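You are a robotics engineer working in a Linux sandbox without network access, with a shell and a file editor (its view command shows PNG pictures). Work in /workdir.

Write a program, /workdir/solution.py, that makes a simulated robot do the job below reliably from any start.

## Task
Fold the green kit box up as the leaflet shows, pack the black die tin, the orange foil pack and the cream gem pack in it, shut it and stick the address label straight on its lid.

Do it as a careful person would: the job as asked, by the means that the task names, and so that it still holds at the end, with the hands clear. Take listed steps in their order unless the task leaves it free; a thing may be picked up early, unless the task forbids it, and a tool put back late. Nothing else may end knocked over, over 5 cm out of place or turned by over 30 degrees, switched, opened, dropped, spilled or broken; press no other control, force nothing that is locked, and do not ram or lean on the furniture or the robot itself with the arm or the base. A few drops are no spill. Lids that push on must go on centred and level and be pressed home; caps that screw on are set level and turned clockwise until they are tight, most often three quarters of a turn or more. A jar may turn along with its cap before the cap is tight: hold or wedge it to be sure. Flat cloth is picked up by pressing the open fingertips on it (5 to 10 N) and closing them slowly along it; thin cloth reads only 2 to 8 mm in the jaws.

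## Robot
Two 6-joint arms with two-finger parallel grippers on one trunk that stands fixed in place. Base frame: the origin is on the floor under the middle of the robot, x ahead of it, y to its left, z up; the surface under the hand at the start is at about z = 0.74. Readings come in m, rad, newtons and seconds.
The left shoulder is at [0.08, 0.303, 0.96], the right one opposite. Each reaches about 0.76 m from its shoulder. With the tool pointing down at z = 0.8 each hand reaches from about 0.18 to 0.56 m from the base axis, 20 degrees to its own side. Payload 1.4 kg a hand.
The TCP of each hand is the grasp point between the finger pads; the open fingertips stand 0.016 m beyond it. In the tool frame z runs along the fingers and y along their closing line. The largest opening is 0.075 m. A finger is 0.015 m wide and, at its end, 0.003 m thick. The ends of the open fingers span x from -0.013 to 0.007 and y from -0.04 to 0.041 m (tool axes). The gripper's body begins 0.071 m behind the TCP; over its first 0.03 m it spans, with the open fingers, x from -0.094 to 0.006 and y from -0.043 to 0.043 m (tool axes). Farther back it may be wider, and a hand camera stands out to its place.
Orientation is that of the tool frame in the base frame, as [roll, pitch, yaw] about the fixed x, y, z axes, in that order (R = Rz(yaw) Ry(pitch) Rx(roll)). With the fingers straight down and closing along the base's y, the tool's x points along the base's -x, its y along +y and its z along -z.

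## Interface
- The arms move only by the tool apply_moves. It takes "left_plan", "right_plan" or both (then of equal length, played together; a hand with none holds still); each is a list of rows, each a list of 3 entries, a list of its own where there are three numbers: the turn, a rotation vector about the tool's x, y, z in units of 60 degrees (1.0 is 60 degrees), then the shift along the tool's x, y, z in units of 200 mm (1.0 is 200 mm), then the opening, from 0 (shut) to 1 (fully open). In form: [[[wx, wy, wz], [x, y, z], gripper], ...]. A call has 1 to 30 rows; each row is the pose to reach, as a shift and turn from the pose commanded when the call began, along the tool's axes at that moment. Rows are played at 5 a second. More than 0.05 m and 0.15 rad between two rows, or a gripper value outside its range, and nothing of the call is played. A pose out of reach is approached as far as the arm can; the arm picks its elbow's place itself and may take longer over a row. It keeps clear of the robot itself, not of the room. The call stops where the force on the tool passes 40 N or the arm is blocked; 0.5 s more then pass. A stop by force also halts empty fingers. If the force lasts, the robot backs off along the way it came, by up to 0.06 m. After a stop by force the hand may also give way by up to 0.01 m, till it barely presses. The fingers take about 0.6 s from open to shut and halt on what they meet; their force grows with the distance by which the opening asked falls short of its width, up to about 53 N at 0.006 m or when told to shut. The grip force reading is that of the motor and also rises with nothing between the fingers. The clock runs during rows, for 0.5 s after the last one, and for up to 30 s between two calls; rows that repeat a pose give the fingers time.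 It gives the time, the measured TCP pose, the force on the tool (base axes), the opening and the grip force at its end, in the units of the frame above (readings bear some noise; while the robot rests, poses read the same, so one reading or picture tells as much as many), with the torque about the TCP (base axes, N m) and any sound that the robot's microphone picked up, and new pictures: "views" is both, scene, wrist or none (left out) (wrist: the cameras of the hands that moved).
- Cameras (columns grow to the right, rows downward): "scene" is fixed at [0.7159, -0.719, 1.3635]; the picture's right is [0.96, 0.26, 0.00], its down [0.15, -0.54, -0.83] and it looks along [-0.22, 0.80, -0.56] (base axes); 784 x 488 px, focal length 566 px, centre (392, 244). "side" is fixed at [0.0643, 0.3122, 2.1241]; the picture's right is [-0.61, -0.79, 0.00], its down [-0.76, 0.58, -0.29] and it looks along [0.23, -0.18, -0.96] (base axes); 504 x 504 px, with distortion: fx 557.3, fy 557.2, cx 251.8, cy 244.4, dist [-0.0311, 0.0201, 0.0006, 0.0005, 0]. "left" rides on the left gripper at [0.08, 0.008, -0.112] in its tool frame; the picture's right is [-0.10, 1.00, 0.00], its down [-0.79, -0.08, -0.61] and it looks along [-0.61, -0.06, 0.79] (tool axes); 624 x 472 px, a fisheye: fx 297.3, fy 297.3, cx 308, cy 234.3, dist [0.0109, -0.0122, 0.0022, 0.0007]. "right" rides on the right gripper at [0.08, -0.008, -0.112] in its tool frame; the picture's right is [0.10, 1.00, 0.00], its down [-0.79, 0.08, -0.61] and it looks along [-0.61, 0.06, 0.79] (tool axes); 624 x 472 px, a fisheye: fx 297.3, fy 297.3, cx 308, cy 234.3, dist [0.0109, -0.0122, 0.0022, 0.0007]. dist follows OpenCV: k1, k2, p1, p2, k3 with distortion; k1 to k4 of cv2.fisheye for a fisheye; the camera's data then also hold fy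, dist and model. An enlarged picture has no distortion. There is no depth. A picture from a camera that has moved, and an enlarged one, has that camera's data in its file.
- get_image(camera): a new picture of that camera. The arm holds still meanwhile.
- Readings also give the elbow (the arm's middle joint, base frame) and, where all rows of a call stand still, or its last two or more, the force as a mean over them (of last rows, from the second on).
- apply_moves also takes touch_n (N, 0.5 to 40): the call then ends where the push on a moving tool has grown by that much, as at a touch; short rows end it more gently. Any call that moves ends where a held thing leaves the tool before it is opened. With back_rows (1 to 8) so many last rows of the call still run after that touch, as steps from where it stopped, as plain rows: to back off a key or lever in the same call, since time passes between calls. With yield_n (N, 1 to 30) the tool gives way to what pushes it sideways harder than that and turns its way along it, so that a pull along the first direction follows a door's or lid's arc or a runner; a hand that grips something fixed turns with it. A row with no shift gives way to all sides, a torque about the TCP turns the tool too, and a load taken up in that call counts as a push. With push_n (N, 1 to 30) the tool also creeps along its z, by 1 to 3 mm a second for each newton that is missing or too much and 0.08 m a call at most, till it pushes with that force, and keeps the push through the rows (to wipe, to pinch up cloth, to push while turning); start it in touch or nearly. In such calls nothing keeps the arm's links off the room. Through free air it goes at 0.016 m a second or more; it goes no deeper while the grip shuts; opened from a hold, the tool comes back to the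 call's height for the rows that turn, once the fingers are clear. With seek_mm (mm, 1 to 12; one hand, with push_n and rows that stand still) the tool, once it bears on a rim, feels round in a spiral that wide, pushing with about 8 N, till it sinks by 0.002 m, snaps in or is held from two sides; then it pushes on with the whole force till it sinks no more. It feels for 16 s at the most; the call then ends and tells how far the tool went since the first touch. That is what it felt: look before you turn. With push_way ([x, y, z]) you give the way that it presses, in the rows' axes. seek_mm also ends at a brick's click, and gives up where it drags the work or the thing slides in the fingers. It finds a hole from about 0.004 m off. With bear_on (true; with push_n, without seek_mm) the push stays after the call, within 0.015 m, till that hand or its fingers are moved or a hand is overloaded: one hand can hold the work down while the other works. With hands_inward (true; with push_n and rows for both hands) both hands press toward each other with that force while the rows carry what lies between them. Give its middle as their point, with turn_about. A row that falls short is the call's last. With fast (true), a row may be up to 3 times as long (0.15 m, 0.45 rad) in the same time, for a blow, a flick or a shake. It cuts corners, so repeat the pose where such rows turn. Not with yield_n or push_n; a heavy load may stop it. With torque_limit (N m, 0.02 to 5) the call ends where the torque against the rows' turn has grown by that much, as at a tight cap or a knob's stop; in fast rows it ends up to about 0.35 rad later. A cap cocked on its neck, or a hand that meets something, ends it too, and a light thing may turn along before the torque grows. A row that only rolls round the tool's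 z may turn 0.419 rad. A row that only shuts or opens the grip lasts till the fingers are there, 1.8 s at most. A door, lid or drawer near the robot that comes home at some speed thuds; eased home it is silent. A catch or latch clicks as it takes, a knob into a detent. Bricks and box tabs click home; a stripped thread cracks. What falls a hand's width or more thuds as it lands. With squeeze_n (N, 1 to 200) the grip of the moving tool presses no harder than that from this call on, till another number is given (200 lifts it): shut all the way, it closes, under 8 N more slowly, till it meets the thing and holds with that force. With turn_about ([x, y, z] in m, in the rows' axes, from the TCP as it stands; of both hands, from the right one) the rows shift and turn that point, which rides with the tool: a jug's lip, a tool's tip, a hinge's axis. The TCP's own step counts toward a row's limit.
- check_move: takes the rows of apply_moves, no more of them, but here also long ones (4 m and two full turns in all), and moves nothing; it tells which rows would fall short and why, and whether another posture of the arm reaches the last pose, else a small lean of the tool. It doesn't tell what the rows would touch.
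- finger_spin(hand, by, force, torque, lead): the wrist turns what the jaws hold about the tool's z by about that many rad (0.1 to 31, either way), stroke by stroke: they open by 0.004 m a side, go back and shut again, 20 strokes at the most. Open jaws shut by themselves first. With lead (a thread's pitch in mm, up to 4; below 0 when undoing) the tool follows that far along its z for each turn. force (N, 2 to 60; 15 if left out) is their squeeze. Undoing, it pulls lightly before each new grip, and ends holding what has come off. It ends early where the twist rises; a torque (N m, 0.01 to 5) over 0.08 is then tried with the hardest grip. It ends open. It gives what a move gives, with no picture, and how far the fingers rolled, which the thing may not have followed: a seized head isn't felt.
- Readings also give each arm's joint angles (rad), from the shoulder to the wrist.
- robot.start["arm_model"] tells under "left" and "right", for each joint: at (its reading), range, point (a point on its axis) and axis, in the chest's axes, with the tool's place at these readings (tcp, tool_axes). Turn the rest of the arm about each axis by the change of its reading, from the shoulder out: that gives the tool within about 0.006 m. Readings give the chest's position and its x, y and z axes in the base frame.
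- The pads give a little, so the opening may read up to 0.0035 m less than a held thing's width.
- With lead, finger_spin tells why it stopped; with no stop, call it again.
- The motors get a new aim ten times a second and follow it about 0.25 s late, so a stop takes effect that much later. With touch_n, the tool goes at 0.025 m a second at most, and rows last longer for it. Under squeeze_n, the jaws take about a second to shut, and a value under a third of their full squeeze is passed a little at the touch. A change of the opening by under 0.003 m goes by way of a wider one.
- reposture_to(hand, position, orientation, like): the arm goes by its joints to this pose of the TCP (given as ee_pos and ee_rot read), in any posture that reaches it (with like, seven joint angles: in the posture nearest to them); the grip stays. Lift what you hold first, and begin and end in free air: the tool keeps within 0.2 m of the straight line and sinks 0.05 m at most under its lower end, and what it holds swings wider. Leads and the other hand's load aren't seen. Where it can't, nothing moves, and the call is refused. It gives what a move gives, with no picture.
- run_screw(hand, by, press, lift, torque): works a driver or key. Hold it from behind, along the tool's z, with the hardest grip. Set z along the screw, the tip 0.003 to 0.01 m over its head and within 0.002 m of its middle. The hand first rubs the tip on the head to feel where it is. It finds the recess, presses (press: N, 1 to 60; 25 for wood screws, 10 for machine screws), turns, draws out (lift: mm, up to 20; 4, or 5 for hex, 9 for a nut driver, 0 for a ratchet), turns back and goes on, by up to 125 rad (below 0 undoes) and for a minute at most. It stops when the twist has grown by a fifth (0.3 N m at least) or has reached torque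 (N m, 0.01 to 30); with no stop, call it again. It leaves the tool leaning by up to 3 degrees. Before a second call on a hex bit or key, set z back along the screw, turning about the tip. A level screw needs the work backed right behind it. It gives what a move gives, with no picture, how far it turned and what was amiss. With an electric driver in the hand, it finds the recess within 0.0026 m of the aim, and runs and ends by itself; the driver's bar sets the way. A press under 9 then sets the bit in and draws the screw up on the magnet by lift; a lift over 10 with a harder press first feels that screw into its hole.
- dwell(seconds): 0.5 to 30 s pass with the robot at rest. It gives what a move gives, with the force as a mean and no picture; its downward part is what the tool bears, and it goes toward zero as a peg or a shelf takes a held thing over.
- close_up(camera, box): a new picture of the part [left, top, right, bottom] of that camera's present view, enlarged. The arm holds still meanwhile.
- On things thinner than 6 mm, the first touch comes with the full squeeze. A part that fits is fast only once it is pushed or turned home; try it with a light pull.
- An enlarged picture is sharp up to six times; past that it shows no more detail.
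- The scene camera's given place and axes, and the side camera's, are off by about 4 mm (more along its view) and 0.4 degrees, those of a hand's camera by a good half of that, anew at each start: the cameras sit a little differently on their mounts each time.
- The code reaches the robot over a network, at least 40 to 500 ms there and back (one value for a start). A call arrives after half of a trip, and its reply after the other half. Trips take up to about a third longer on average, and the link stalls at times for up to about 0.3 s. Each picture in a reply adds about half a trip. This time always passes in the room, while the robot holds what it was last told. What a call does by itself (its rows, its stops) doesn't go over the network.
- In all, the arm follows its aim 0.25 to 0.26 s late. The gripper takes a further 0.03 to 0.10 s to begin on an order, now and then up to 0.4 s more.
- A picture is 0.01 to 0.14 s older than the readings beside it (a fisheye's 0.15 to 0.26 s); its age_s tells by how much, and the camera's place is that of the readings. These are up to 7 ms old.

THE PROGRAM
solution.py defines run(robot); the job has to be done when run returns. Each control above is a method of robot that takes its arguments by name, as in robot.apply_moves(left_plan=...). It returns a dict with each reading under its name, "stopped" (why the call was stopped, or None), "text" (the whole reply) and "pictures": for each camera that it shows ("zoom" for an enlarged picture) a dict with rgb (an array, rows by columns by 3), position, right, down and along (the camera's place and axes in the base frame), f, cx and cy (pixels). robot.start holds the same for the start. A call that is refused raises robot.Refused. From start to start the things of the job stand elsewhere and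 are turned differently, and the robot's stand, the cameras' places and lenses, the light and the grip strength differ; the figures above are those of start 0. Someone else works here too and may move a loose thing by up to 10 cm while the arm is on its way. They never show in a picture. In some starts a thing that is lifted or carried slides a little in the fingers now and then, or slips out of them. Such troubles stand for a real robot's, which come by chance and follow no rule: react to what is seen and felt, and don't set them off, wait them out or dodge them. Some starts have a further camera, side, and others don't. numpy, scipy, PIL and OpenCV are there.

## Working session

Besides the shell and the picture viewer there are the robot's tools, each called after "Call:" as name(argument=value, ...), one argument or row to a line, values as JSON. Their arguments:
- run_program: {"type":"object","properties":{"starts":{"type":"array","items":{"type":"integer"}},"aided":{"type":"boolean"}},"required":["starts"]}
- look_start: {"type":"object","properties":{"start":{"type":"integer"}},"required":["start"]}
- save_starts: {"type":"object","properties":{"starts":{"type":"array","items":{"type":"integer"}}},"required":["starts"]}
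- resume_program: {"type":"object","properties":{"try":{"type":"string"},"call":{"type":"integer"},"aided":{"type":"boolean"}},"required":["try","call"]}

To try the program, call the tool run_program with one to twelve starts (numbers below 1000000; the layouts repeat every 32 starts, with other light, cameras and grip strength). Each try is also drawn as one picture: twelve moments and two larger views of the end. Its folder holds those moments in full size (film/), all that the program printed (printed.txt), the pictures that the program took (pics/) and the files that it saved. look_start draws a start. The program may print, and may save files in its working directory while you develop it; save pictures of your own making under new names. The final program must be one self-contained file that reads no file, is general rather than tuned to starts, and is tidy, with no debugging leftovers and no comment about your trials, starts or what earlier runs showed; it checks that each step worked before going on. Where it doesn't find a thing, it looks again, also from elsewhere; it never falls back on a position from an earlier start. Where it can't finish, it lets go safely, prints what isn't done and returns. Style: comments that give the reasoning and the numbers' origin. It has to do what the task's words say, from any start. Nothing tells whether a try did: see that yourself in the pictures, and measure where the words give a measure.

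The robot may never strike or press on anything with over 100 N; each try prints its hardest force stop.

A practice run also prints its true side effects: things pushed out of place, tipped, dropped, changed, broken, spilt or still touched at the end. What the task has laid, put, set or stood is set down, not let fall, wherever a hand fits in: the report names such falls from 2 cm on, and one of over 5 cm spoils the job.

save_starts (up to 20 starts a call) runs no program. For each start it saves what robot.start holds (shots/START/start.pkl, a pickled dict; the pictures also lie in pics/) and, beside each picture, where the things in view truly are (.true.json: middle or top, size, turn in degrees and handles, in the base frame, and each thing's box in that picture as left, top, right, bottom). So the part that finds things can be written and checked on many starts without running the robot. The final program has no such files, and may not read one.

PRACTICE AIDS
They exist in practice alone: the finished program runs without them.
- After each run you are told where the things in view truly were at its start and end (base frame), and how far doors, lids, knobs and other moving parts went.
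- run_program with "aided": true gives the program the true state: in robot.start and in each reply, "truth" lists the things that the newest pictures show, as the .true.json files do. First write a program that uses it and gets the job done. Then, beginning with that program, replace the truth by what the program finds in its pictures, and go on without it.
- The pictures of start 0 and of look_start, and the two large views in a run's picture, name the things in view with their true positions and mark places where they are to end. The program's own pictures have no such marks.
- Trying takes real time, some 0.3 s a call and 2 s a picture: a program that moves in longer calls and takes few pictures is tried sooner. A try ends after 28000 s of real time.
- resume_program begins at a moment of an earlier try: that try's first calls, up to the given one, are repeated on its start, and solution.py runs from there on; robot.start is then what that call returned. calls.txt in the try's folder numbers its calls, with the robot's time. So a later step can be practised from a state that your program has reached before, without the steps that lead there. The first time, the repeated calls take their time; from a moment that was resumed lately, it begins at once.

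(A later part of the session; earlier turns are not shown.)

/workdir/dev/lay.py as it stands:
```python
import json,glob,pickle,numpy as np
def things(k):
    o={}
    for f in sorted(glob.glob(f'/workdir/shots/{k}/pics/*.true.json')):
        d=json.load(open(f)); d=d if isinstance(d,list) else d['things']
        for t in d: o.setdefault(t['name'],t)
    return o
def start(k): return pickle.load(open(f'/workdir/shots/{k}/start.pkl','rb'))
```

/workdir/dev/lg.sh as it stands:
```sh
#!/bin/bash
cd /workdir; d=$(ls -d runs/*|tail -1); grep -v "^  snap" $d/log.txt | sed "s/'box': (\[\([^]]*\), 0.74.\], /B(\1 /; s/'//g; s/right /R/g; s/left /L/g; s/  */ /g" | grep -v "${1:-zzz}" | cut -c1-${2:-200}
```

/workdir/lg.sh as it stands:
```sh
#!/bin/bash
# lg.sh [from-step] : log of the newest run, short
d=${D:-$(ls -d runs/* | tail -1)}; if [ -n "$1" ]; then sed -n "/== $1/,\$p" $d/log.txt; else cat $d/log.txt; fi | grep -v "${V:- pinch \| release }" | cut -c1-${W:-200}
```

```bash
cd /workdir; cat src/8_label.py dev/hook.py dev/devjob.py dev/ed.py
```

```text
LID_MIDDLE = flat_pose(0, 7, 90, 70.5)  # the label's place on the shut lid, in the box's frame
LAYING = 30  # the slope of the label's held end while the rest is laid down


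class Labelling(Shutting):
    """Peeling the label off its feeder and laying it on the lid, with the right hand."""

    def stick_label(self):
        for _ in range(4):
            held = self.label_in_hand(self.peel_label())
            if held is not None:
                self.lay_label(held)
                return
            self.release(self.right)
        raise Unfinished('the label does not stay in the fingers')

    def spot_label(self, near):
        """Search round a spot at the feeder's height, with the right hand's camera."""
        label, view = self.label, self.rig.view('right')
        label.place = flat_pose(*near[:2], -90, FEEDER[2])
        label.angles.update(middle=0, free=0)
        score = label.search([view], 150, range(-88, 90, 4), 3)
        share, count, _ = label.fit([view], LYING * 6, reaches=(10, 6, 4, 3, 2))
        if score > 0.35 and share > 0.7 and count > 25:
            self.feeder = label.place
            return True
        return False

    def find_label(self):
        for spot in (self.feeder[:2, 3], (430, -300), (430, -450), (340, -370)):
            self.go({self.right: self.travel(self.right, self.overlook(self.right, spot, 165), 150)})
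            if self.spot_label(spot):
                return
        raise Unfinished('the label is nowhere to be seen')

    @staticmethod
    def holding(frame, held, slope, y, z, width=0):
        """The goal at which the label's held third, on the lower pad, has its crease at this place."""
        third = frame @ pose(rotation(-X * slope), (0, y, z)) @ pose(place=(0, 15, width / 2))
        return Goal(third @ inverse(held), width)

    def plan_peel(self):
        """Choose a hold that is in reach at the feeder and at the lid: the label's pose in the tool.

        Where the feeder allows only the camera's other side, the box has to be turned to suit.
        """
        for _ in range(5):
            lid = self.box.place @ LID_MIDDLE
            for camera, slope, swing in ((-X, 50, 0), (-X, 50, 15), (-X, 50, 30), (-X, 50, -15), (-X, 58, 15),
                                         (-X, 58, 30), (X, 50, 0), (X, 50, -15), (X, 58, 0), (X, 58, -15)):
                held = inverse(aim(np.eye(4), (0, -33, 0), (swing, -90), camera).tool)
                if self.right.reaches(
                        *(self.holding(self.feeder, held, slope, *spot) for spot in ((-50, 15, 44), (-26, -32, 44), (7, 80))),
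                        *(self.holding(lid, held, LAYING, *spot) for spot in ((-5, 55), (-15, 0), (-45, 5))), spare=6):
                    return held, slope
            self.turn_box(-15)
        raise Unfinished('the label is out of reach')

    def turn_box(self, turn):
        """Push the front wall's left end: the box then turns about a point right of its middle."""
        def at(angle, clear=0, force=0):
            frame = self.box.place @ twist(np.r_[Z * angle, 0, 0, 0], X * 45)
            return aim(frame, (-80, -66 - clear, 45), (-15, -12), -X, force=Y * force)

        self.park(self.right)
        self.go({self.left: self.travel(self.left, at(0, 14))})
        self.go({self.left: [at(0)] + [at(angle, 0, 2) for angle in np.linspace(0, turn, 4)] + [at(turn, 20)]}, step=8)
        self.box.place = self.box.place @ twist(np.r_[Z * turn, 0, 0, 0], X * 45)
        self.rest()

    def peel_label(self):
        """Straddle the end that overhangs the feeder, bend it up, shut on it and lift it off."""
        def at(y, z, width=0):
            return self.holding(self.feeder, held, slope, y, z, width)

        def bent(angle, width):  # pushed along itself the label would jam, so follow its edge's arc
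            return at(30 * (cos(slope) - cos(angle)) - 15, 30 * (sin(angle) - sin(slope)), width)

        def peeled(length, more=0):
            return at(length - 15 - length * cos(slope), length * sin(slope) + more)

        arm = self.right
        for _ in range(4):  # it may be moved while the hand is on its way
            (held, slope), before = self.plan_peel(), self.feeder
            self.go({arm: self.travel(arm, at(-50, 15, 44), 150)}, squeeze_n=200)
            if not self.spot_label(before[:3, 3]):
                self.find_label()
            elif norm(difference(before, self.feeder)) < 12:
                break
        below = bent(0, 44).shifted(-Z * 9)
        self.go({arm: [below.backed(25), below]}, step=10)
        self.go({arm: [bent(slope * part, width) for part, width in (
            (0, 44), (0.25, 36), (0.5, 26), (0.75, 16), (1, 8), (1, 0))]}, step=5, rest=2)
        self.go({arm: [peeled(30), peeled(60), peeled(60, 35)]}, step=6)
        return held

    def label_in_hand(self, held):
        """Bring the label over the lid and see how it hangs in the jaws; None if it is not there."""
        arm, label = self.right, self.label
        self.go({arm: self.travel(arm, self.holding(self.box.place @ LID_MIDDLE, held, LAYING, -5, 65), 160)})
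        for place in ((-125, 5, 150), (-90, -10, 170)):
            self.go({self.left: [self.at(place, (-15, 0))]}, rest=2)
            views = [self.rig.view('left'), self.rig.view('scene')]
            label.place = arm.tool @ held
            label.angles.update(middle=-7, free=-3)
            share, count, _ = label.fit(views, np.array([2, 1, 5, 6, 6, 1.5]), {'middle': 5, 'free': 3},
                                        (20, 12, 8, 5, 3, 2))
            if share > 0.6 and count > 25:
                return inverse(arm.tool) @ label.place
        return None

    def lay_label(self, held):
        """Touch down its free end, lay it, and hold it with the other hand while the jaws slide out."""
        arm, helper, lid = self.right, self.left, self.box.place @ LID_MIDDLE
        end = carry(self.label.folded(self.label.angles)['free'], (0, 45, 0))
        _, y, z = (0, 45, 0) - rotation(-X * LAYING) @ (end + Y * 15)

        def at(y, z, width=0):
            return self.holding(lid, held, LAYING, y, z, width)

        self.go({arm: [at(y, z + 12)]}, rest=2)
        self.go({arm: [at(y, z - 1), at(-15, 1)]}, step=5)
        self.press_label(0, 8)
        self.go({arm: [at(-15, 1, 12)]}, rest=2)
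        self.go({arm: [at(-45, 5, 12)]}, step=6)
        self.go({arm: [at(-60, 60, 12), self.aside(arm)]})
        for _ in range(2):
            for x, y in ((0, -32), (-16, -28), (16, -28), (16, 30), (-16, 30)):
                self.press_label(x, y)
            self.rest()
            if self.label_lies_flat():
                return
        raise Unfinished('the label does not lie flat and straight on the lid')

    def press_label(self, x, y):
        arm = self.left
        goal = self.at(carry(LID_MIDDLE, (x, y, 0)), (-20, 0))
        self.go({arm: self.travel(arm, goal.shifted(Z * 20), 92)})
        self.go({arm: [goal.shifted(Z * 3), goal.but(force=-Z * 9)]}, step=6, rest=2)

    def label_lies_flat(self):
        label, lid = self.label, self.box.place @ LID_MIDDLE
        label.place = lid
        label.angles.update(middle=0, free=0)
        share, _, _ = label.fit(self.views(), np.array([4, 1, 5, 6, 6, 1]), {'middle': 4, 'free': 4})
        off = difference(lid, label.place)
        return share > 0.6 and norm(off[:3]) < 6 and norm(off[3:]) < 15
"""dev harness: logs, records views with truth, checkpoints"""
import sys,pickle,time,copy,traceback,os
sys.path[:0]=['/workdir','/workdir/dev']
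import numpy as np, prog
from prog import *
np.set_printoptions(precision=1,suppress=True,linewidth=200)
class Count:
    def __init__(s,robot,n=0): s.robot=robot; s.n=n; s.start=robot.start; s.Refused=robot.Refused; s.truth={}; s.clock=0; s.pics=0
    def __getattr__(s,k):
        if k.startswith('__'): raise AttributeError(k)
        f=getattr(s.robot,k)
        def g(**a):
            s.n+=1
            try: r=f(**a)
            except s.Refused as e: print('  REFUSED',k,str(e)[:200]); raise
            s.clock=r.get('clock',s.clock)
            if k in('get_image','close_up'):
                s.pics+=1
                for t in r.get('truth',[]): s.truth[t['name']]=dict(t,n=s.n)
            extra=[l[:170] for l in r['text'].split('\n') if l and not l.startswith(('left_','right_','chest','clock','truth')) and 'joints allow' not in l and 'stops so far' not in l]
            if extra and k!='get_image': print('  !',s.n,extra)
            return r
        return g
REC=[]
def record(job,tag,**k):
    def strip(v):
        if isinstance(v,list): return [strip(x) for x in v]
        if isinstance(v,View):
            w=copy.copy(v); w.__dict__={a:b for a,b in v.__dict__.items() if a not in('image','images','arm','lens')}; w.lens={a:b for a,b in v.lens.items() if a!='rgb'}
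            w.png=cv2.imencode('.png',v.lens['rgb'])[1]; w.armname=v.arm.name if v.arm else None; return w
        return copy.deepcopy(v)
    rig=job.rig
    with open('rec.pkl','ab') as f: pickle.dump(dict(tag=tag,n=rig.robot.n,truth=copy.deepcopy(rig.robot.truth),place=job.box.place.copy(),angles=dict(job.angles),arms=copy.deepcopy(rig.arms),scene_error=rig.scene_error,**{a:strip(b) for a,b in k.items()}),f)
def records(d):
    with open(d+'/rec.pkl','rb') as f:
        while True:
            try: r=pickle.load(f)
            except EOFError: return
            def fix(v):
                if isinstance(v,list): [fix(x) for x in v]
                if isinstance(v,View):
                    v.lens['rgb']=cv2.imdecode(v.png,1); v.arm={a.name:a for a in r['arms']}.get(v.armname); v.prepare()
            for v in r.values(): fix(v)
            yield r
def true_box(truth,fresh=0):
    A={k[14:].replace('lid wing','wing').replace('tuck flap','flap'):t['now'] for k,t in truth.items() if 'now' in t and t['n']>=fresh}
    t=truth.get('green kit box'); B=flat_pose(t['centre'][0]*1000,t['centre'][1]*1000,t['yaw']) if t and t['n']>=fresh else None
    for w,sg in(('front',-1),('back',1)):
        for k in('left','right'):
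            e=truth.get(f'green kit box {k} {w} ear')
            if e and e['n']>=fresh and w+' wall' not in A and B is not None and 'axis' in e:
                a=B[:3,:3].T@e['axis']; A[w+' wall']=(atan(a[2],sg*a[1])+20)%180-20
    return B,A
def true_pose(t): return flat_pose(t['centre'][0]*1000,t['centre'][1]*1000,t['yaw'],t['foot_top_z'][0]*1000-740)
def short(n): return n.replace('right ','R').replace('left ','L').replace(' wall','').replace(' ','')
def save(job,name):
    r=job.rig.robot; job=copy.copy(job); job.__class__=Job; job.rig.robot=None
    with open(name+'.pkl','wb') as f: pickle.dump((job,r.n,r.truth),f)
    job.rig.robot=r; print('==',name,'call',r.n,'t',round(r.clock))
def drive(robot,cls,steps,ck=None):
    sys.stdout=open('log.txt','w',buffering=1)
    if ck:
        job,n,truth=pickle.load(open(ck,'rb')); job.__class__=cls; job.rig.robot=Count(robot,n); job.rig.robot.truth=truth
    else: job=cls(Count(robot))
    try:
        for s in steps: getattr(job,s)(); save(job,s)
    except Exception as e: print('FAILED',repr(e),[f'{f.name}:{f.lineno}' for f in traceback.extract_tb(e.__traceback__)][1:]); save(job,'failed')
    return job
def checkpoint_at(run,n,base=None):
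    """job state just after the look that ended at call n"""
    import glob
    out=f'/workdir/ck/{os.path.basename(run)}_{n}.pkl'
    if not os.path.exists(out):
        job,_,_=pickle.load(open(base or [p for p in glob.glob(run+'/*.pkl') if 'rec' not in p][0],'rb'))
        r=next(r for r in records(run) if r['n']==n and r['tag']=='track')
        job.rig.arms=job.rig.left,job.rig.right=job.left,job.right=r['arms']; job.box.place=r['place']; job.angles.update(r['angles'])
        Job.track(job,r['views'],r['moved']); pickle.dump((job,n,r['truth']),open(out,'wb'))
    return out
STEPS='survey place_blank prise_sides raise_front_wall turn_in_ears lock_right lock_left pack_goods prepare_lid shut_lid stick_label'.split()
def after(step): return STEPS[STEPS.index(step)+1:]
from hook import *
def f(v): return '('+','.join('%.0f'%x if abs(x)>=10 else '%.1f'%x for x in v)+')'
class Dev(Job):
    verbose=True
    def calibrate(s,views,scenes):
        record(s,'survey',views=views,scenes=scenes); t=time.time(); ok=super().calibrate(views,scenes); B,_=true_box(s.rig.robot.truth)
        print('cal',ok,round(time.time()-t,1),'s',f(difference(B,s.box.place)[2:5]) if B is not None else ''); return ok
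    def adjust(s,sights,blank):
        m=super().adjust(sights,blank); print(' adjust',len(sights),round(m,2)); return m
    def workplace(s):
        t=super().workplace(); print('target',t,'edge',s.near_edge,'label',f(s.label.place[:2,3]),round(yaw_of(s.label.place))); return t
    def drag(s,turn,shift):
        print('drag',round(turn),f(shift[:2])); s.verbose=False
        try: super().drag(turn,shift)
        finally: s.verbose=True
    def track(s,views,moved):
        record(s,'track',views=views,moved=moved); old=dict(s.angles); B0=s.box.place; r=super().track(views,moved)
        B,A=true_box(s.rig.robot.truth,s.rig.robot.n-len(views)+1)
        print(' look',s.rig.robot.n,'%.2f %d'%r[:2],f([*s.box.place[:2,3],yaw_of(s.box.place)]),'err',f(difference(B,s.box.place)[2:5]) if B is not None else '',
              ' '.join('%s %.0f/%s'%(short(k),v,'%.0f'%A[k] if k in A else '?') for k,v in s.angles.items() if k in moved or abs(v-old[k])>2.5 or abs(v-A.get(k,v))>3))
        return r
    def go(s,paths,**k):
        fr=k.pop('_frame',None) or sys._getframe(1)
        try: super().go(paths,**k)
        except Unfinished as e: print('  STOP',fr.f_code.co_name,fr.f_lineno,repr(e)[:150]); raise
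        finally:
            if s.verbose and fr.f_code.co_name not in('park','survey'):
                B=s.box.place; o=''
                for a,p in paths.items():
                    g=p[-1]; q=carry(inverse(B)@g.tool,g.point)
                    o+=' %s %s e%s r%.0f F%s w%.1f'%(a.name[0].upper(),f(q),f(carry(inverse(B)@a.tool,g.point)-q),norm(difference(g.tool,a.tool)[:3]),f(np.round(B[:3,:3].T@a.force)),a.width)
                print('  .',s.rig.robot.n,fr.f_code.co_name+o.replace('.0,',',').replace('.0)',')'))
    def peek(s,names='',cam='side'):
        n=s.rig.robot.n; s.rig.robot.get_image(camera=cam); B,A=true_box(s.rig.robot.truth,n+1)
        print('   peek',' '.join('%s %.0f'%(short(k),v) for k,v in A.items() if any(x in short(k) for x in names.split())),f([*B[:2,3],yaw_of(B)]) if B is not None else '')
        return A
    def zoom(s,p,half=110,cam='scene'):
        v=s.rig.view(cam); P=carry(s.box.place,p); x,y=v.pixels(P); r=half*v.lens['f']/norm(P-v.eye)
        s.rig.robot.close_up(camera=cam,box=[int(x-r),int(y-r*.75),int(x+r),int(y+r*.75)])
    def tr(s,good):
        k=[k for k in s.rig.robot.truth if k.endswith(good.name)]; t=s.rig.robot.truth[k[0]] if k else None
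        if not t or t['n']<s.rig.robot.n-2: return 'unseen'
        c=carry(good.model.place,(0,0,good.size[2]/2)); return 'err '+f(c-(np.array(t['centre'])*1000-Z*740))+' %.1f'%((yaw_of(good.model.place)-t['yaw']+(90 if 'gem' in good.name else 0)+90)%180-90)
    def spot_good(s,good,views,near,radius):
        record(s,'good',views=[views],good=good.name,gplace=flat_pose(*near,0),radius=radius); r=super().spot_good(good,views,near,radius); P=good.model.place; Q=inverse(s.box.place)@P
        print(' spot',s.rig.robot.n,good.name,r,f([*P[:3,3],yaw_of(P)]),'inbox'+f([*Q[:3,3],(yaw_of(Q)+90)%180-90]) if norm(Q[:2,3])<130 else '',s.tr(good)); return r
    def in_hand(s,good,held):
        h=super().in_hand(good,held); print(' in_hand',s.rig.robot.n,f(difference(s.left.tool@held,good.model.place)),f(difference(held,h)),'pitch %.0f'%atan(h[2,0],-h[0,0]),s.tr(good)); return h
    def ltr(s):
        s.rig.robot.get_image(camera='scene'); t=s.rig.robot.truth.get('address label'); B,_=true_box(s.rig.robot.truth,s.rig.robot.n)
        if t['n']<s.rig.robot.n or B is None: return 'unseen'
        return 'truth inbox '+f(carry(inverse(B),np.array(t['centre'])*1000-Z*740))+' yaw %.1f tilt %s z %s'%(wrap(t['yaw']-yaw_of(B)),t['tilt'],f(np.array(t['foot_top_z'])*1000-740))
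    def fitlog(s):
        L=s.label
        def fit(views,*a,**k):
            record(s,'label',views=views,lplace=L.place); r=Sheet.fit(L,views,*a,**k); Q=inverse(s.box.place)@L.place
            print(' label',s.rig.robot.n,'%.2f %d'%r[:2],'inbox',f([*Q[:3,3],yaw_of(Q)]),f(list(L.angles.values())),s.ltr()); return r
        L.fit=fit
    def stick_label(s):
        s.fitlog()
        try: super().stick_label()
        finally: del s.label.fit
    def plan_peel(s):
        h,sl=super().plan_peel(); print('peel',sl,f(h[:3,0])); return h,sl
    def label_in_hand(s,held):
        h=super().label_in_hand(held); print(' held',None if h is None else f(difference(held,h))); return h
    def tab(s,side,tag=''):
        k='right' if side>0 else 'left'; n=s.rig.robot.n
        for cam in(('left','right')[side<0],'scene','side'):
            try: s.rig.robot.get_image(camera=cam)
            except s.rig.robot.Refused: continue
            A=true_box(s.rig.robot.truth,n+1)[1]
            if all(k+' '+w in A for w in('outer wall','wall top','inner wall')): break
        o,t,i=(A.get(k+' '+w,np.nan) for w in('outer wall','wall top','inner wall')); a=s.arm(side)
        x=98.4+69*cos(o)+6.7*cos(o+t)+70.9*cos(o+t+i); z=1.5+69*sin(o)+6.7*sin(o+t)+70.9*sin(o+t+i)
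        print('   tab',tag,'%.1f %.1f %.1f x %.1f z %.1f'%(o,t,i,x,z),'w %.1f'%a.width,'F',f(np.round(s.box.place[:3,:3].T@a.force)),'clicks',s.rig.clicks)
"""edit helpers: method(file,name,text) replaces a whole method; sub(file,old,new) must match once"""
import re,glob
def path(n): return glob.glob(f'/workdir/src/{n}_*.py')[0]
def sub(n,old,new,count=1):
    p=path(n); s=open(p).read(); assert s.count(old)==count,(s.count(old),old); open(p,'w').write(s.replace(old,new))
def method(n,name,text):
    p=path(n); s=open(p).read(); m=re.search(rf'^    def {name}\(.*?(?=^    def |^    @|^\S|\Z)',s,re.S|re.M); assert m,name
    tail=re.search(r'\n*\Z',m[0])[0]
    open(p,'w').write(s[:m.start()]+(text.strip('\n')+tail if text else tail[2:])+s[m.end():])
```

```bash
cd /workdir; cat src/3_see.py; cat dev/dry.py | head -60
```

```text
# ---------------------------------------------------------------------------- seeing

def tints(colours):
    """Green over red and green over blue, as logarithms: light and shade cancel in them."""
    red, green, blue = np.moveaxis(np.log(colours + 6), -1, 0)
    return green - red, green - blue


def is_card(colours):
    # The card has both tints over 0.3, the teal board under 0.15, the table one below 0.
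    return np.minimum(*tints(colours)) > 0.18


def is_wood(colours):
    over_red, over_blue = tints(colours)
    return (over_red > -0.3) & (over_red < -0.05) & (over_blue > 0.16) & (over_blue < 0.45)


def is_label(colours):
    over_red, over_blue = tints(colours)
    return (abs(over_red) < 0.13) & (abs(over_blue) < 0.14) & (colours[..., 2] > 110)


def is_ground(colours):
    """What the goods may lie on: card, the table or the teal board, which is no redder than green."""
    return is_card(colours) | (colours[..., 1] > 65) & (is_wood(colours) | (tints(colours)[0] > -0.03))


def is_dull(colours):
    """Card, board and deep shade: all but the table, whose tint a pack's shaded side may have."""
    return (tints(colours)[0] > -0.03) | (colours[..., 0] < 45)


def is_tin(colours):
    # Its black may glare as bright as the table, so it is told mostly by its size.
    return ~is_ground(colours) & ((tints(colours)[0] > -0.35) | (colours[..., 0] < 90))


def is_foil(colours):
    return (tints(colours)[0] < -0.12) & (colours[..., 0] > 45) & ~is_wood(colours)


def is_gem(colours):
    return (tints(colours)[0] > -0.3) & (colours[..., 1] > 70) & ~is_ground(colours)


class View:
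    """A picture, with its camera's true pose as far as that is known."""

    def __init__(self, picture, rig, arm):
        self.lens, self.arm = picture, arm
        self.prepare()
        self.given = camera_pose(picture)
        if arm:
            self.posture = arm.posture(arm.reading)
            self.camera = self.placed(arm.errors)
        else:
            self.camera = self.given @ rig.scene_error
        self.doubt = np.repeat([0.15, 0.7], 3)  # what is left after the arms are measured
        self.balls = [np.concatenate(part) for part in zip(*(a.balls() for a in rig.arms))]

    def prepare(self):
        """Balance the colours on the table's wood, which fills much of any picture."""
        image = np.ascontiguousarray(self.lens['rgb'], np.float32)
        sample = image[::4, ::4].reshape(-1, 3)
        wood = sample[is_wood(sample) & (sample[:, 1] > 50)]
        if len(wood) > len(sample) / 20:
            image = image * np.float32((200, 170, 130) / np.median(wood, 0))
        # Opening wipes out the thin bright lines of print and cut edges and leaves steps alone.
        self.image = cv2.morphologyEx(image, cv2.MORPH_OPEN, np.ones((3, 3), np.uint8))

    def placed(self, errors):
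        return self.arm.bent(self.posture, errors) @ self.arm.mount @ twist(errors[MOUNT])

    @property
    def eye(self):
        return self.camera[:3, 3]

    def pixels(self, points):
        x, y, z = np.moveaxis(carry(inverse(self.camera), points), -1, 0)
        if self.lens.get('model') == 'fisheye':
            radius = np.maximum(np.hypot(x, y), 1e-6)
            angle = np.arctan2(radius, z)
            scale = angle * np.polyval(np.r_[self.lens['dist'][::-1], 1], angle ** 2) / radius
        else:
            scale = 1 / np.maximum(z, 1e-3)
            if self.lens.get('dist') is not None:
                k1, k2, _, _, k3 = self.lens['dist']  # the skew terms come to under a pixel
                scale = scale * np.polyval([k3, k2, k1, 1], np.minimum((x * x + y * y) * scale ** 2, 2))
        return (x * scale * self.lens['f'] + self.lens['cx'],
                y * scale * self.lens.get('fy', self.lens['f']) + self.lens['cy'])

    def colours(self, points):
        """The colours at a two-dimensional array of points."""
        column, row = (part.astype(np.float32) for part in self.pixels(points))
        return cv2.remap(self.image, column, row, cv2.INTER_LINEAR, borderMode=cv2.BORDER_REPLICATE)

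    def sees(self, points):
        """Which points lie in the picture with no part of the robot before them."""
        column, row = self.pixels(points)
        height, width = self.image.shape[:2]
        rays, distance = unit(points - self.eye), norm(points - self.eye)
        # A fisheye's corners are black from 62 degrees off its axis.
        free = ((column > 3) & (column < width - 4) & (row > 3) & (row < height - 4)
                & (rays @ self.camera[:3, 2] > cos(60)))
        for centre, radius in zip(self.balls[0] - self.eye, self.balls[1]):
            if norm(centre) > radius + 25:  # leaves out the camera's own housing
                along = np.clip(rays @ centre, 0, distance)
                free &= centre @ centre - along * (2 * (rays @ centre) - along) > radius ** 2
        return free


class Sheet:
    """A thing made of flat panels joined by creases, where it stands and how it is folded.

    Each panel is given as its parent, a point on its crease, the way from the crease out
    over the panel, and its outline, all as they lie when the sheet is flat. A pack is a sheet
    of one thick panel. Around it lies any colour but its own, unless around tells which.
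    """

    def __init__(self, panels, thickness, has_colour, around=None):
        self.panels, self.thickness = panels, thickness
        self.has_colour, self.around = has_colour, around
        self.names = list(panels)
        self.place, self.angles = np.eye(4), dict.fromkeys(self.names[1:], 0.)
        self.outlines = [np.array(panel[3], float) for panel in panels.values()]
        self.corner = np.vstack(self.outlines).min(0) - 2
        size = (np.vstack(self.outlines).max(0) + 3 - self.corner).astype(int)
        self.owner = np.full(size[::-1], -1, np.int32)  # the panel at each mm of the flat sheet
        self.moves = np.eye(len(panels), dtype=bool)  # which panels ride on which crease
        rim = []
        for i, (outline, (parent, *_)) in enumerate(zip(self.outlines, panels.values())):
            cv2.fillPoly(self.owner, [np.round(outline - self.corner).astype(np.int32)], i)
            if parent:
                self.moves[:, i] |= self.moves[:, self.names.index(parent)]
            way = np.sign(cv2.contourArea(outline.astype(np.float32), True))
            for a, b in zip(outline, np.roll(outline, -1, 0)):
                along, count = unit(b - a), int(norm(b - a) / 5)
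                rim += [(i, *(a + (b - a) * (k + 0.5) / count), way * along[1], -way * along[0])
                        for k in range(count)]
        self.rim = np.array(rim)  # a point every 5 mm: its panel, its place and its way outward

    def is_outside(self, colours):
        return self.around(colours) if self.around else ~self.has_colour(colours)

    def folded(self, angles):
        """For each panel, the pose that takes its flat points to where these angles put them."""
        frames = {}
        for name, (parent, crease, out, _) in self.panels.items():
            turn = np.array([out[1], -out[0], 0, 0, 0, 0.]) * angles.get(name, 0)
            hinge = np.r_[crease, self.thickness / 2]
            frames[name] = frames.get(parent, np.eye(4)) @ twist(turn, hinge)
        return frames

    def frames(self):
        return self.place @ np.array(list(self.folded(self.angles).values()))

    def overlap(self, centres, radii):
        """How deep any of these balls reaches over the rim of any panel."""
        frames = self.frames()[self.rim[:, 0].astype(int), :3]
        points = np.einsum('nij,nj->ni', frames[:, :, :2], self.rim[:, 1:3]) + frames[:, :, 3]
        return (radii - norm(points[:, None] - centres)).max()

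    def cast(self, frames, eye, points):
        """For the ray through each point: the first panel met, or -1, and how far off that is."""
        rays = unit(points - eye)
        first, nearest = np.full(len(rays), -1), np.full(len(rays), 1e6)
        for i, frame in enumerate(frames):
            start, ways = carry(inverse(frame), eye), rays @ frame[:3, :3]
            far = (self.thickness / 2 - start[2]) / np.where(abs(ways[:, 2]) > 1e-6, ways[:, 2], 1e-6)
            cells = np.clip(start[:2] + ways[:, :2] * far[:, None] - self.corner + 0.5,
                            0, np.array(self.owner.shape[::-1]) - 1).astype(int)
            met = (self.owner[cells[:, 1], cells[:, 0]] == i) & (far > 0) & (far < nearest)
            first[met], nearest[met] = i, far[met]
        return first, nearest

    def edges(self, view, cover=None, only=None):
        """The points of the panels' rims that should show as edges in a view.

        Gives each one's panel, its place, the way across it as the camera sees it, the size
        of a pixel there, and whether more of the sheet lies beyond it.
        """
        frames = self.frames()
        rim = self.rim if only is None else self.rim[only[self.rim[:, 0].astype(int)]]
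        panel = rim[:, 0].astype(int)
        axes = frames[panel, :3]
        flat = np.c_[rim[:, 1:3], np.full(len(panel), self.thickness / 2), np.ones(len(panel))]
        middle = np.einsum('nij,nj->ni', axes, flat)
        out, up = np.einsum('nij,nj->ni', axes[:, :, :2], rim[:, 3:]), axes[:, :, 2]
        distance = norm(middle - view.eye)
        across = unit(np.cross(np.cross(up, out), middle - view.eye))
        across *= np.sign((across * out).sum(1))[:, None]
        # Of a thick rim's two edges the outer one bounds what is seen.
        points = middle + up * (np.sign((across * up).sum(1)) * self.thickness / 2)[:, None]
        pixel = distance / view.lens['f']
        aside = across * 3 * pixel[:, None]
        met, far = self.cast(frames, view.eye, np.vstack([middle - out, middle - aside, points + aside]))
        (_, inside, outside), (before, _, beyond) = met.reshape(3, -1), far.reshape(3, -1)
        # Between two panels an edge shows only if they face different ways or stand apart.
        normals = frames[:, :3, 2]
        behind = view.eye + unit(points + aside - view.eye) * beyond[:, None] - middle
        shows = ((outside < 0) | ((normals[inside] * normals[outside]).sum(1) < cos(35))
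                 | (abs((behind * up).sum(1)) > 8))
        shows &= (inside >= 0) & (before > distance - 6) & view.sees(points)
        if cover:
            shows &= cover.cast(cover.frames(), view.eye, points)[1] > distance - 6
        return [part[shows] for part in (panel, points, across, pixel, outside >= 0)]

    def match(self, view, reach, cover=None, only=None):
        """Search up to reach pixels across each edge; give the edges with how far off each is."""
        panel, points, across, pixel, inner = self.edges(view, cover, only)
        if not len(panel):
            return panel, points, across, pixel, np.zeros(0)
        offsets = np.arange(-reach - 3, reach + 4)
        colours = view.colours(points[:, None] + (across * pixel[:, None])[:, None] * offsets[:, None])
        own = ~self.is_outside(colours)
        slope = norm(colours[:, 2:] - colours[:, :-2])
        before, peak, after = slope[:, 1:-3], slope[:, 2:-2], slope[:, 3:-1]
        contrast = peak / (norm(colours[:, 3:-3]) + 20)
        fits = (own[:, :-6] & (own[:, 6:] == inner[:, None])
                & (peak >= before) & (peak > after) & (contrast > 0.07))
        worth = fits * np.minimum(contrast, 0.5) * np.exp(-(offsets[3:-3] / reach) ** 2)
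        best = (np.arange(len(panel)), worth.argmax(1))
        fraction = (before - after)[best] / np.minimum(2 * (before - 2 * peak + after)[best], -1e-6)
        return panel, points, across, pixel, np.where(fits[best], best[1] - reach + fraction, np.nan)

    def fit(self, views, place_doubt, angle_doubts=None, reaches=(12, 8, 5, 3, 2), cover=None, only=None):
        """Move the sheet, its creases and the cameras till its edges lie on the pictures' edges.

        Each may go about as far as its doubt, the sheet's being turns and shifts in its own axes.
        Gives the share of the edges that were found, their number, and the covariance left.
        """
        creases = list(angle_doubts or {})
        doubts = np.r_[place_doubt, [angle_doubts[c] for c in creases], *(v.doubt for v in views)]
        prior, moved = np.diag(1 / np.maximum(doubts, 1e-3) ** 2), np.zeros(len(doubts))
        for reach in reaches:
            frames, slopes, misses, expected = self.frames(), [], [], 0
            for k, view in enumerate(views):
                found = self.match(view, reach, cover, only)
                expected += len(found[0])
                panel, points, across, pixel, miss = (part[np.isfinite(found[4])] for part in found)

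                def effect(centre):
                    turn = np.radians(np.cross(points - centre, across))
                    return np.c_[turn, across] / pixel[:, None]

                slope = np.zeros((len(miss), len(doubts)))
                slope[:, :6] = effect(self.place[:3, 3]) @ np.kron(np.eye(2), self.place[:3, :3])
                for j, name in enumerate(creases):
                    i, (_, crease, out, _) = self.names.index(name), self.panels[name]
                    turn = effect(carry(frames[i], np.r_[crease, self.thickness / 2]))[:, :3]
                    slope[:, 6 + j] = self.moves[i, panel] * (turn @ frames[i, :3, :2] @ (out[1], -out[0]))
                first = 6 + len(creases) + 6 * k
                slope[:, first:first + 6] = -effect(view.eye)
                slopes.append(slope)
                misses.append(miss)
            slope, miss, step = np.vstack(slopes), np.concatenate(misses), np.zeros(len(doubts))
            for scale in (1, 0.5, 0.3, 0.3):
                # Far-off matches count less and less. A point counts as good to 1.5 pixels,
                # since neighbours err together.
                weight = 1 / (1 + ((miss - slope @ step) / (scale * reach)) ** 2) ** 2 / 1.5 ** 2
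                covariance = np.linalg.inv(slope.T * weight @ slope + prior)
                step = covariance @ (slope.T * weight @ miss - prior @ moved)
            moved += step
            self.place = self.place @ twist(step[:6])
            for name, change in zip(creases, step[6:]):
                self.angles[name] += change
            for view, change in zip(views, step[6 + len(creases):].reshape(-1, 6)):
                view.camera = twist(change, view.eye) @ view.camera
        count = int((abs(miss - slope @ step) < 1.5).sum())
        return count / max(expected, 1), count, covariance

    def scan(self, views, choices, only):
        """Take that choice of crease angles at which most edges of the given panels are found."""
        scores = []
        for choice in choices:
            self.angles.update(choice)
            misses = np.concatenate([self.match(view, 7, only=only)[4] for view in views])
            scores.append(np.nan_to_num(0.7 - abs(misses) / 10, nan=-0.5).sum())
        self.angles.update(choices[int(np.argmax(scores))])

    def riding(self, creases):
        """Which panels move with any of these creases."""
        return self.moves[[self.names.index(name) for name in creases]].any(0)

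    def search(self, views, radius, turns, cell):
        """Put the sheet where its silhouette best covers its colour, within a radius and turns.

        The pictures are laid on the plane that the sheet stands on, where a shift of the sheet
        is nearly a shift of its silhouette. Gives the match, 1 for a perfect one.
        """
        centre, start = self.place[:3, 3].copy(), self.place
        half = int(norm(np.vstack(self.outlines)).max() / cell) + 8
        steps = np.arange(-half - radius // cell, half + radius // cell + 1) * cell
        ground = grid(centre[0] + steps, centre[1] + steps, centre[2])
        maps = [[view.sees(ground) * (test(view.colours(ground)) - np.float32(0.5))
                 for test in (self.has_colour, self.is_outside)] for view in views]
        best = (-np.inf, start)
        for turn in turns:
            self.place, score = twist(np.r_[Z * turn, 0, 0, 0], centre) @ start, 0
            for view, evidence in zip(views, maps):
                shape = np.zeros((2 * half + 1,) * 2, np.uint8)
                for frame, outline in zip(self.frames(), self.outlines):
                    corners = carry(frame, [(*p, z) for p in outline for z in (0, self.thickness)])
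                    height = view.eye[2] - centre[2]
                    stretch = height / np.maximum(view.eye[2] - corners[:, 2:], height / 3)
                    cells = ((view.eye + (corners - view.eye) * stretch - centre) / cell + half)[:, 1::-1]
                    cv2.fillConvexPoly(shape, cv2.convexHull(np.round(cells).astype(np.int32)), 1)
                ring = cv2.dilate(shape, np.ones((9, 9), np.uint8)) - shape
                for part, test in zip((shape, ring), evidence):
                    score = score + cv2.matchTemplate(test, part.astype(np.float32), cv2.TM_CCORR) / part.sum()
            _, top, _, (column, row) = cv2.minMaxLoc(score)
            if top > best[0]:
                best = (top, pose(place=(steps[row + half], steps[column + half], 0)) @ self.place)
        self.place = best[1]
        return best[0] / len(views)


def mirrored(half):
    return half + [(-x, y) for x, y in half[::-1]]


def slab(length, width, thickness, *colours):
    outline = mirrored([(length / 2, -width / 2), (length / 2, width / 2)])
    return Sheet({'slab': (None, (0, 0), Y, outline)}, thickness, *colours)


def address_label():
    """90 by 60 mm, with y toward the end that is peeled last. It bends in thirds."""
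    return Sheet({name: (parent, (0, y), Y, mirrored([(30, y), (30, y + 30)])) for name, parent, y in (
        ('held', None, -45), ('middle', 'held', -15), ('free', 'middle', 15))}, 0.2, is_label)


def sided(side, name):
    return ('right ' if side > 0 else 'left ') + name


def side_wall(side, *angles):
    return dict(zip((sided(side, name) for name in ('outer wall', 'wall top', 'inner wall')), angles))


def kit_box():
    """The blank, measured from enlarged pictures of it. Its card is 3 mm thick."""
    panels = {
        'floor': (None, (0, 0), Y, mirrored([(98.4, -61.5), (98.4, 61.5)])),
        'front wall': ('floor', (0, -61.5), -Y, mirrored(
            [(0.1, -120.4), (7.4, -123.5), (10.5, -130.9), (95, -130.9), (95, -61.5)])),
        'back wall': ('floor', (0, 61.5), Y, mirrored([(95, 61.5), (95, 128.5), (88, 130.5)])),
        'lid': ('back wall', (0, 130.5), Y, mirrored([(86.8, 130.5), (86.8, 250.2)])),
        'flap': ('lid', (0, 250.2), Y, mirrored(
            [(82.1, 250.2), (82.2, 292.1), (78.6, 302.5), (71.4, 308.8), (62.7, 312)]))}
    right = {
        'front ear': ('front wall', 95, [(95, -128.9), (127.9, -126.6), (152.6, -112.9),
                                         (152.5, -69), (149, -65), (95, -65)]),
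        'back ear': ('back wall', 95, [(95, 65), (149, 65), (152.4, 69), (152.3, 112.1),
                                       (127.3, 125.7), (95, 128.5)]),
        'outer wall': ('floor', 98.4, [(98.4, -61.5), (105, -63.2), (167.4, -62.8),
                                       (167.4, 62.6), (105, 62.8), (98.4, 61.5)]),
        'wall top': ('outer wall', 167.4, [(167.4, -59), (174.1, -58.6), (174.1, 58.4), (167.4, 58.8)]),
        'inner wall': ('wall top', 174.1, [
            (174.1, -58.6), (241.2, -55.7), (241.2, -42), (245, -41), (245, -23), (241.2, -22),
            (241.2, 22), (245, 23), (245, 41), (241.2, 42), (241.2, 55.7), (174.1, 58.4)]),
        'wing': ('lid', 86.8, [(86.8, 130.5), (99.7, 135.8), (110.9, 141.4), (123.5, 152),
                               (135.9, 167), (146.8, 183.7), (146.8, 221.8), (86.8, 243)])}
    for side in (1, -1):
        for name, (parent, crease, outline) in right.items():
            panels[sided(side, name)] = (parent if parent in panels else sided(side, parent),
                                         (side * crease, 0), side * X, [(side * x, y) for x, y in outline])
    return Sheet(panels, 3, is_card)


"""dry runs: reach, shelf, arm-arm gap, clearance to box and feeder"""
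from hook import *
import lay
from scipy.ndimage import distance_transform_edt
_T=np.array([[-12,61,22,13],[-23,93,-4,10],[-1,64,-48,12],[-61,54,-49,9],[-97,31,-87,15],[-18,37,-100,11],[-43,11,-116,9],[-53,12,-188,58],[20,18,-113,8],[23,2,-167,12],[136,13,-126,0],[90,0,-126,15],[0,0,0,15],[0,30,-20,15]],float)
_T=np.vstack([_T,_T*[1,-1,1,1]])
def gballs(a):
    T=_T.copy(); f=np.abs(T[:,1])>50; T[f,1]-=np.sign(T[f,1])*(75-a.width)/2
    F,P,A=a.chain(a.joints(a.reading)[0]); w=[P[2]+(P[3]-P[2])*u for u in (.7,.85,1)]+[(P[3]+carry(F,WRIST))/2]
    return np.vstack([carry(F,T[:,:3]),w]),np.r_[_T[:,3],45,70,68,43]
def gap(l,r):
    a,q=gballs(l); b,_=gballs(r); return (np.linalg.norm(a[:,None]-b,axis=-1)-q[:,None]-q).min()
CL={}
def cloud(w):
    w=int(round(w/2)*2)
    if w in CL: return CL[w]
    P={'tip':[],'finger':[],'body':[],'cam':[]}
    for z in np.arange(16,-70,-4.):
        xg=np.interp(-z,[-16,10,27,40,52],[-6.5,-28,-45,-60,-94]); t=np.interp(-z,[-16,12,30,46,50],[2.5,6.5,12,21,30])
        for x in np.linspace(xg,6,int((6-xg)/4)+2):
            for y in (w/2,w/2+t/2,w/2+t): P['tip' if z>-14 else 'finger']+=[(x,y,z),(x,-y,z)]
    def block(k,x,y,z):
        g=np.stack(np.meshgrid(*[np.linspace(a,b,int(abs(b-a)/5)+2) for a,b in (x,y,z)]),-1).reshape(-1,3)
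        P[k]+=list(g[((g==g.min(0))|(g==g.max(0))).any(1)])
    block('body',(-94,6),(-45,45),(-88,-71)); block('body',(-94,-70),(-16,16),(-106,-88)); block('body',(-72,-16),(-27,27),(-200,-88)); block('cam',(78,107),(-25,25),(-142,-108)); block('cam',(0,80),(-8,8),(-135,-120))
    CL[w]={k:np.array(v) for k,v in P.items()}; return CL[w]
def hand(a):
    o={k:carry(a.reading,v) for k,v in cloud(a.width).items()}
    F,P,A=a.chain(a.joints(a.reading)[0]); c=P[4]; ax=A[4]; u=A[3]; v=np.cross(ax,u); t=np.linspace(0,6.28,24)[:,None]; ring=np.cos(t)*u+np.sin(t)*v
    out=[c+ax*d+ring*30 for d in np.linspace(35,97,8)]+[c+ax*97+ring*15]; e=unit(P[2]-P[3]); v=np.cross(e,u)
    out+=[P[3]+e*d+(np.cos(t)*u+np.sin(t)*v)*34 for d in np.arange(-35,250,10)]
    o['arm']=np.vstack(out); return o
_B=kit_box(); GR={n:distance_transform_edt(_B.owner!=i) if 0 else distance_transform_edt(np.pad(_B.owner,40,constant_values=-1)!=i) for i,n in enumerate(_B.names)}
def clearance(a,box,skip=()):
    out={}; F=dict(zip(box.names,box.frames()))
    for k,P in hand(a).items():
        if k!='tip': out[k,'table']=P[:,2].min()
        for n,M in F.items():
            if any(b in n for b in skip) or (k=='tip' and M[2,2]>.99 and M[2,3]<5): continue
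            q=carry(inverse(M),P); q=q[np.abs(q[:,2]-1.5)<15]
            if len(q):
                G=GR[n]; c=q[:,:2]-box.corner+40.5; d=G[np.clip(c[:,1],0,G.shape[0]-1).astype(int),np.clip(c[:,0],0,G.shape[1]-1).astype(int)]
                out[k,n]=np.hypot(d,np.maximum(0,np.abs(q[:,2]-1.5)-1.5)).min()
    return out
class FakeRobot:
    Refused=KeyError; n=0
    def __init__(s): s.start=lay.start(5)
class Dry(Job):
    feeder=None; skip=None
    def __init__(s,x,y,yaw=-90):
        super().__init__(FakeRobot()); s.box.place=flat_pose(x,y,yaw); s.target=np.array([x,y,0]); s.issues={}; s.rig.play=s.play; s.rig.sync=lambda a:0; s.rig.wait=lambda t:0
        for a in s.rig.arms: a.goal=s.aside(a); a.reading=a.command=a.goal.tool; a.width=0
    def note(s,kind,v,worse=min):
        k=(s.where,kind); s.issues[k]=worse(s.issues.get(k,v),v)
    def go(s,paths,**k):
        f=sys._getframe(1)
        while f.f_code.co_name in('pinch','release','park','rest'): f=f.f_back
        s.where=f'{f.f_code.co_name}:{f.f_lineno-f.f_code.co_firstlineno}'; s.shut=k.get('squeeze_n')
        try: super().go(paths,**k)
        except Blocked as e:
```

```bash
cd /workdir; sed -n 60,140p dev/dry.py; cat dev/lay.py | head -30; ls runs | tail -8; ls shots | tr '\n' ' '
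```

```text
        except Blocked as e:
            s.note('BLOCKED '+str(e)[4:9],0)
            for a,p in paths.items(): a.goal=p[-1].but(width=p[-1].width or 0); a.reading=a.command=a.goal.tool
        for a in paths: a.width=max(a.width,2.3)
    def play(s,rows,options):
        s.rig.clicks+=2
        for leg,goals,commands in rows:
            for a,g in goals.items():
                a.goal,a.command,a.width=g,commands[a],g.width; a.reading=a.command_for(g.but(force=(0,0,0)))
                lean=norm(difference(g.tool,a.reading)[:3])
                if lean>2.5: s.note('lean '+a.name[0],round(lean),max)
                H=hand(a); P=np.vstack(list(H.values())[:4]); P=P[(P[:,2]>70)&(P[:,2]<190)&(abs(P[:,1])<260)]
                if len(P) and P[:,0].min()<165: s.note('shelf '+a.name[0],round(P[:,0].min()))
                if s.feeder is not None:
                    q=carry(inverse(s.feeder),np.vstack(list(H.values()))); d=norm(np.maximum(0,np.c_[abs(q[:,:2])-FEEDER[:2]/2,q[:,2]-75])).min()
                    if d<8: s.note('feeder',round(d))
                if s.skip is not None:
                    for (k,n),v in clearance(a,s.box,s.skip).items():
                        if v<4: s.note(f'{a.name[0]} {k}/{short(n)}',round(v))
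            g=gap(s.left,s.right)
            if g<12: s.note('gap',round(g))
        return None,None
    def look(s,moved=None): s.angles.update(moved or {})
    def report(s):
        o={}
        for (w,k),v in s.issues.items(): o.setdefault(w,[]).append(f'{k} {v}')
        s.issues={}; return '; '.join(w+' '+','.join(v) for w,v in o.items())
if __name__=='__main__':
    steps=sys.argv[1].split(',')
    for xy in sys.argv[2:]:
        j=Dry(*map(float,xy.split(',')))
        for st in steps: getattr(j,st)()
        print(xy,'=>',j.report())
import json,glob,pickle,numpy as np
def things(k):
    o={}
    for f in sorted(glob.glob(f'/workdir/shots/{k}/pics/*.true.json')):
        d=json.load(open(f)); d=d if isinstance(d,list) else d['things']
        for t in d: o.setdefault(t['name'],t)
    return o
def start(k): return pickle.load(open(f'/workdir/shots/{k}/start.pkl','rb'))
081_start0
082_start1
082_start2
082_start3
083_start3
084_start3
085_start0
086_start0
0 1 10 11 12 13 14 15 16 17 18 19 2 3 4 5 6 7 8 9 
```

```bash
cd /workdir; D=runs/082_start1 W=170 ./lg.sh turn_in_ears | head -40
```

```text
== turn_in_ears call 255 t 405
  . 256 hold_down L (-30,-20,16) e(0.6,-0.1,1.2) r0 F(1,2,1) w0.0
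  . 257 hold_down L (-30,-20,2) e(-3.4,-1.4,-2.3) r1 F(-1,2,24) w0.0
  . 260 turn R (95,65,44) e(-17,23,23) r8 F(0,5,5) w2.2
 look 265 0.79 814 (384,127,-94) err (1.5,-8.6,0.2) back 22/22 Rbackear 85/89 Lbackear 86/?
  . 269 raise_back_wall R (220,-30,110) e(-1.3,2.3,1.4) r0 F(-3,4,0) w0.0
  . 270 turn L (-95,31,35) e(0.7,1.2,1.9) r1 F(-1,-4,16) w2.2
 look 274 0.65 765 (379,125,-94) err (1.1,-7.4,-0.4) back 77/77
  . 275 turn L (-95,25,29) e(0.1,7.7,6.8) r2 F(-1,-1,14) w2.2
 look 279 0.73 783 (377,125,-93) err (1.9,-7.9,-1.1) back 79/79
  . 280 turn L (-95,21,23) e(0.6,14,11) r4 F(-1,-1,13) w2.2
 look 284 0.70 743 (377,125,-93) err (1.4,-9.1,-1.7) back 80/80
  . 285 turn L (-95,19,17) e(1.6,17,15) r5 F(-1,-8,21) w2.2
 look 289 0.69 767 (380,125,-92) err (1.1,-9.7,-1.2) back 82/82
  . 290 lift_wall R (248,-12,27) e(0.1,0.9,0.5) r0 F(0,-1,2) w0.0
  . 291 lift_wall R (239,-12,19) e(1.4,-2.8,-0.7) r1 F(6,-4,4) w0.0
  . 292 lift_wall R (83,-12,117) e(-1.5,-0.6,1.8) r1 F(5,-3,1) w0.0
 look 296 0.47 529 (380,125,-92) err (1.9,-9.4,-1.2) Router 79/83 Rwalltop 91/8 Rinner 93/30
  . 297 roll_wall R (67,12,32) e(1.4,0.9,2.1) r1 F(2,-3,4) w33.1
  . 298 squeeze_wall R (92,-36,79) e(0,2,2.7) r1 F(4,-3,3) w14.8
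  . 299 press R (92,-36,73) e(0.8,0.6,0.5) r1 F(3,-3,14) w14.8
  . 300 press R (92,-36,72) e(1.5,-0.8,-1.4) r1 F(1,-2,24) w14.8
  . 301 squeeze_wall R (92,-36,72) e(3.7,-0.2,-1.3) r1 F(2,-3,25) w8.6
  . 302 squeeze_wall R (92,-36,72) e(1.2,0.5,-1.8) r1 F(1,-3,23) w14.8
  . 303 press R (92,-36,73) e(-0.1,0.2,-0.3) r1 F(1,-0,10) w15.1
  . 304 press R (92,-36,72) e(2.6,-1.3,-2.5) r1 F(1,-1,26) w15.1
  . 305 squeeze_wall R (92,-36,72) e(3.8,-1.2,-2.3) r1 F(1,-1,27) w8.6
  . 306 squeeze_wall R (92,-36,72) e(2.3,-0.6,-1.9) r1 F(1,-1,25) w14.8
  . 307 press R (92,-36,73) e(0.5,0.9,-0.2) r1 F(-2,0,11) w14.8
  . 308 press R (92,-36,72) e(2.8,-1.5,-2.5) r1 F(-0,1,26) w14.8
  . 309 squeeze_wall R (92,-36,72) e(4.8,-0.9,-2.4) r1 F(3,-2,26) w8.6
  . 310 squeeze_wall R (92,-36,72) e(2.4,-0.6,-2.5) r1 F(1,-3,27) w15.5
FAILED Unfinished('the tabs of the right outer wall do not click home') ['lock_right:1441', 'lock_wall:1432']
== failed call 311 t 482
```

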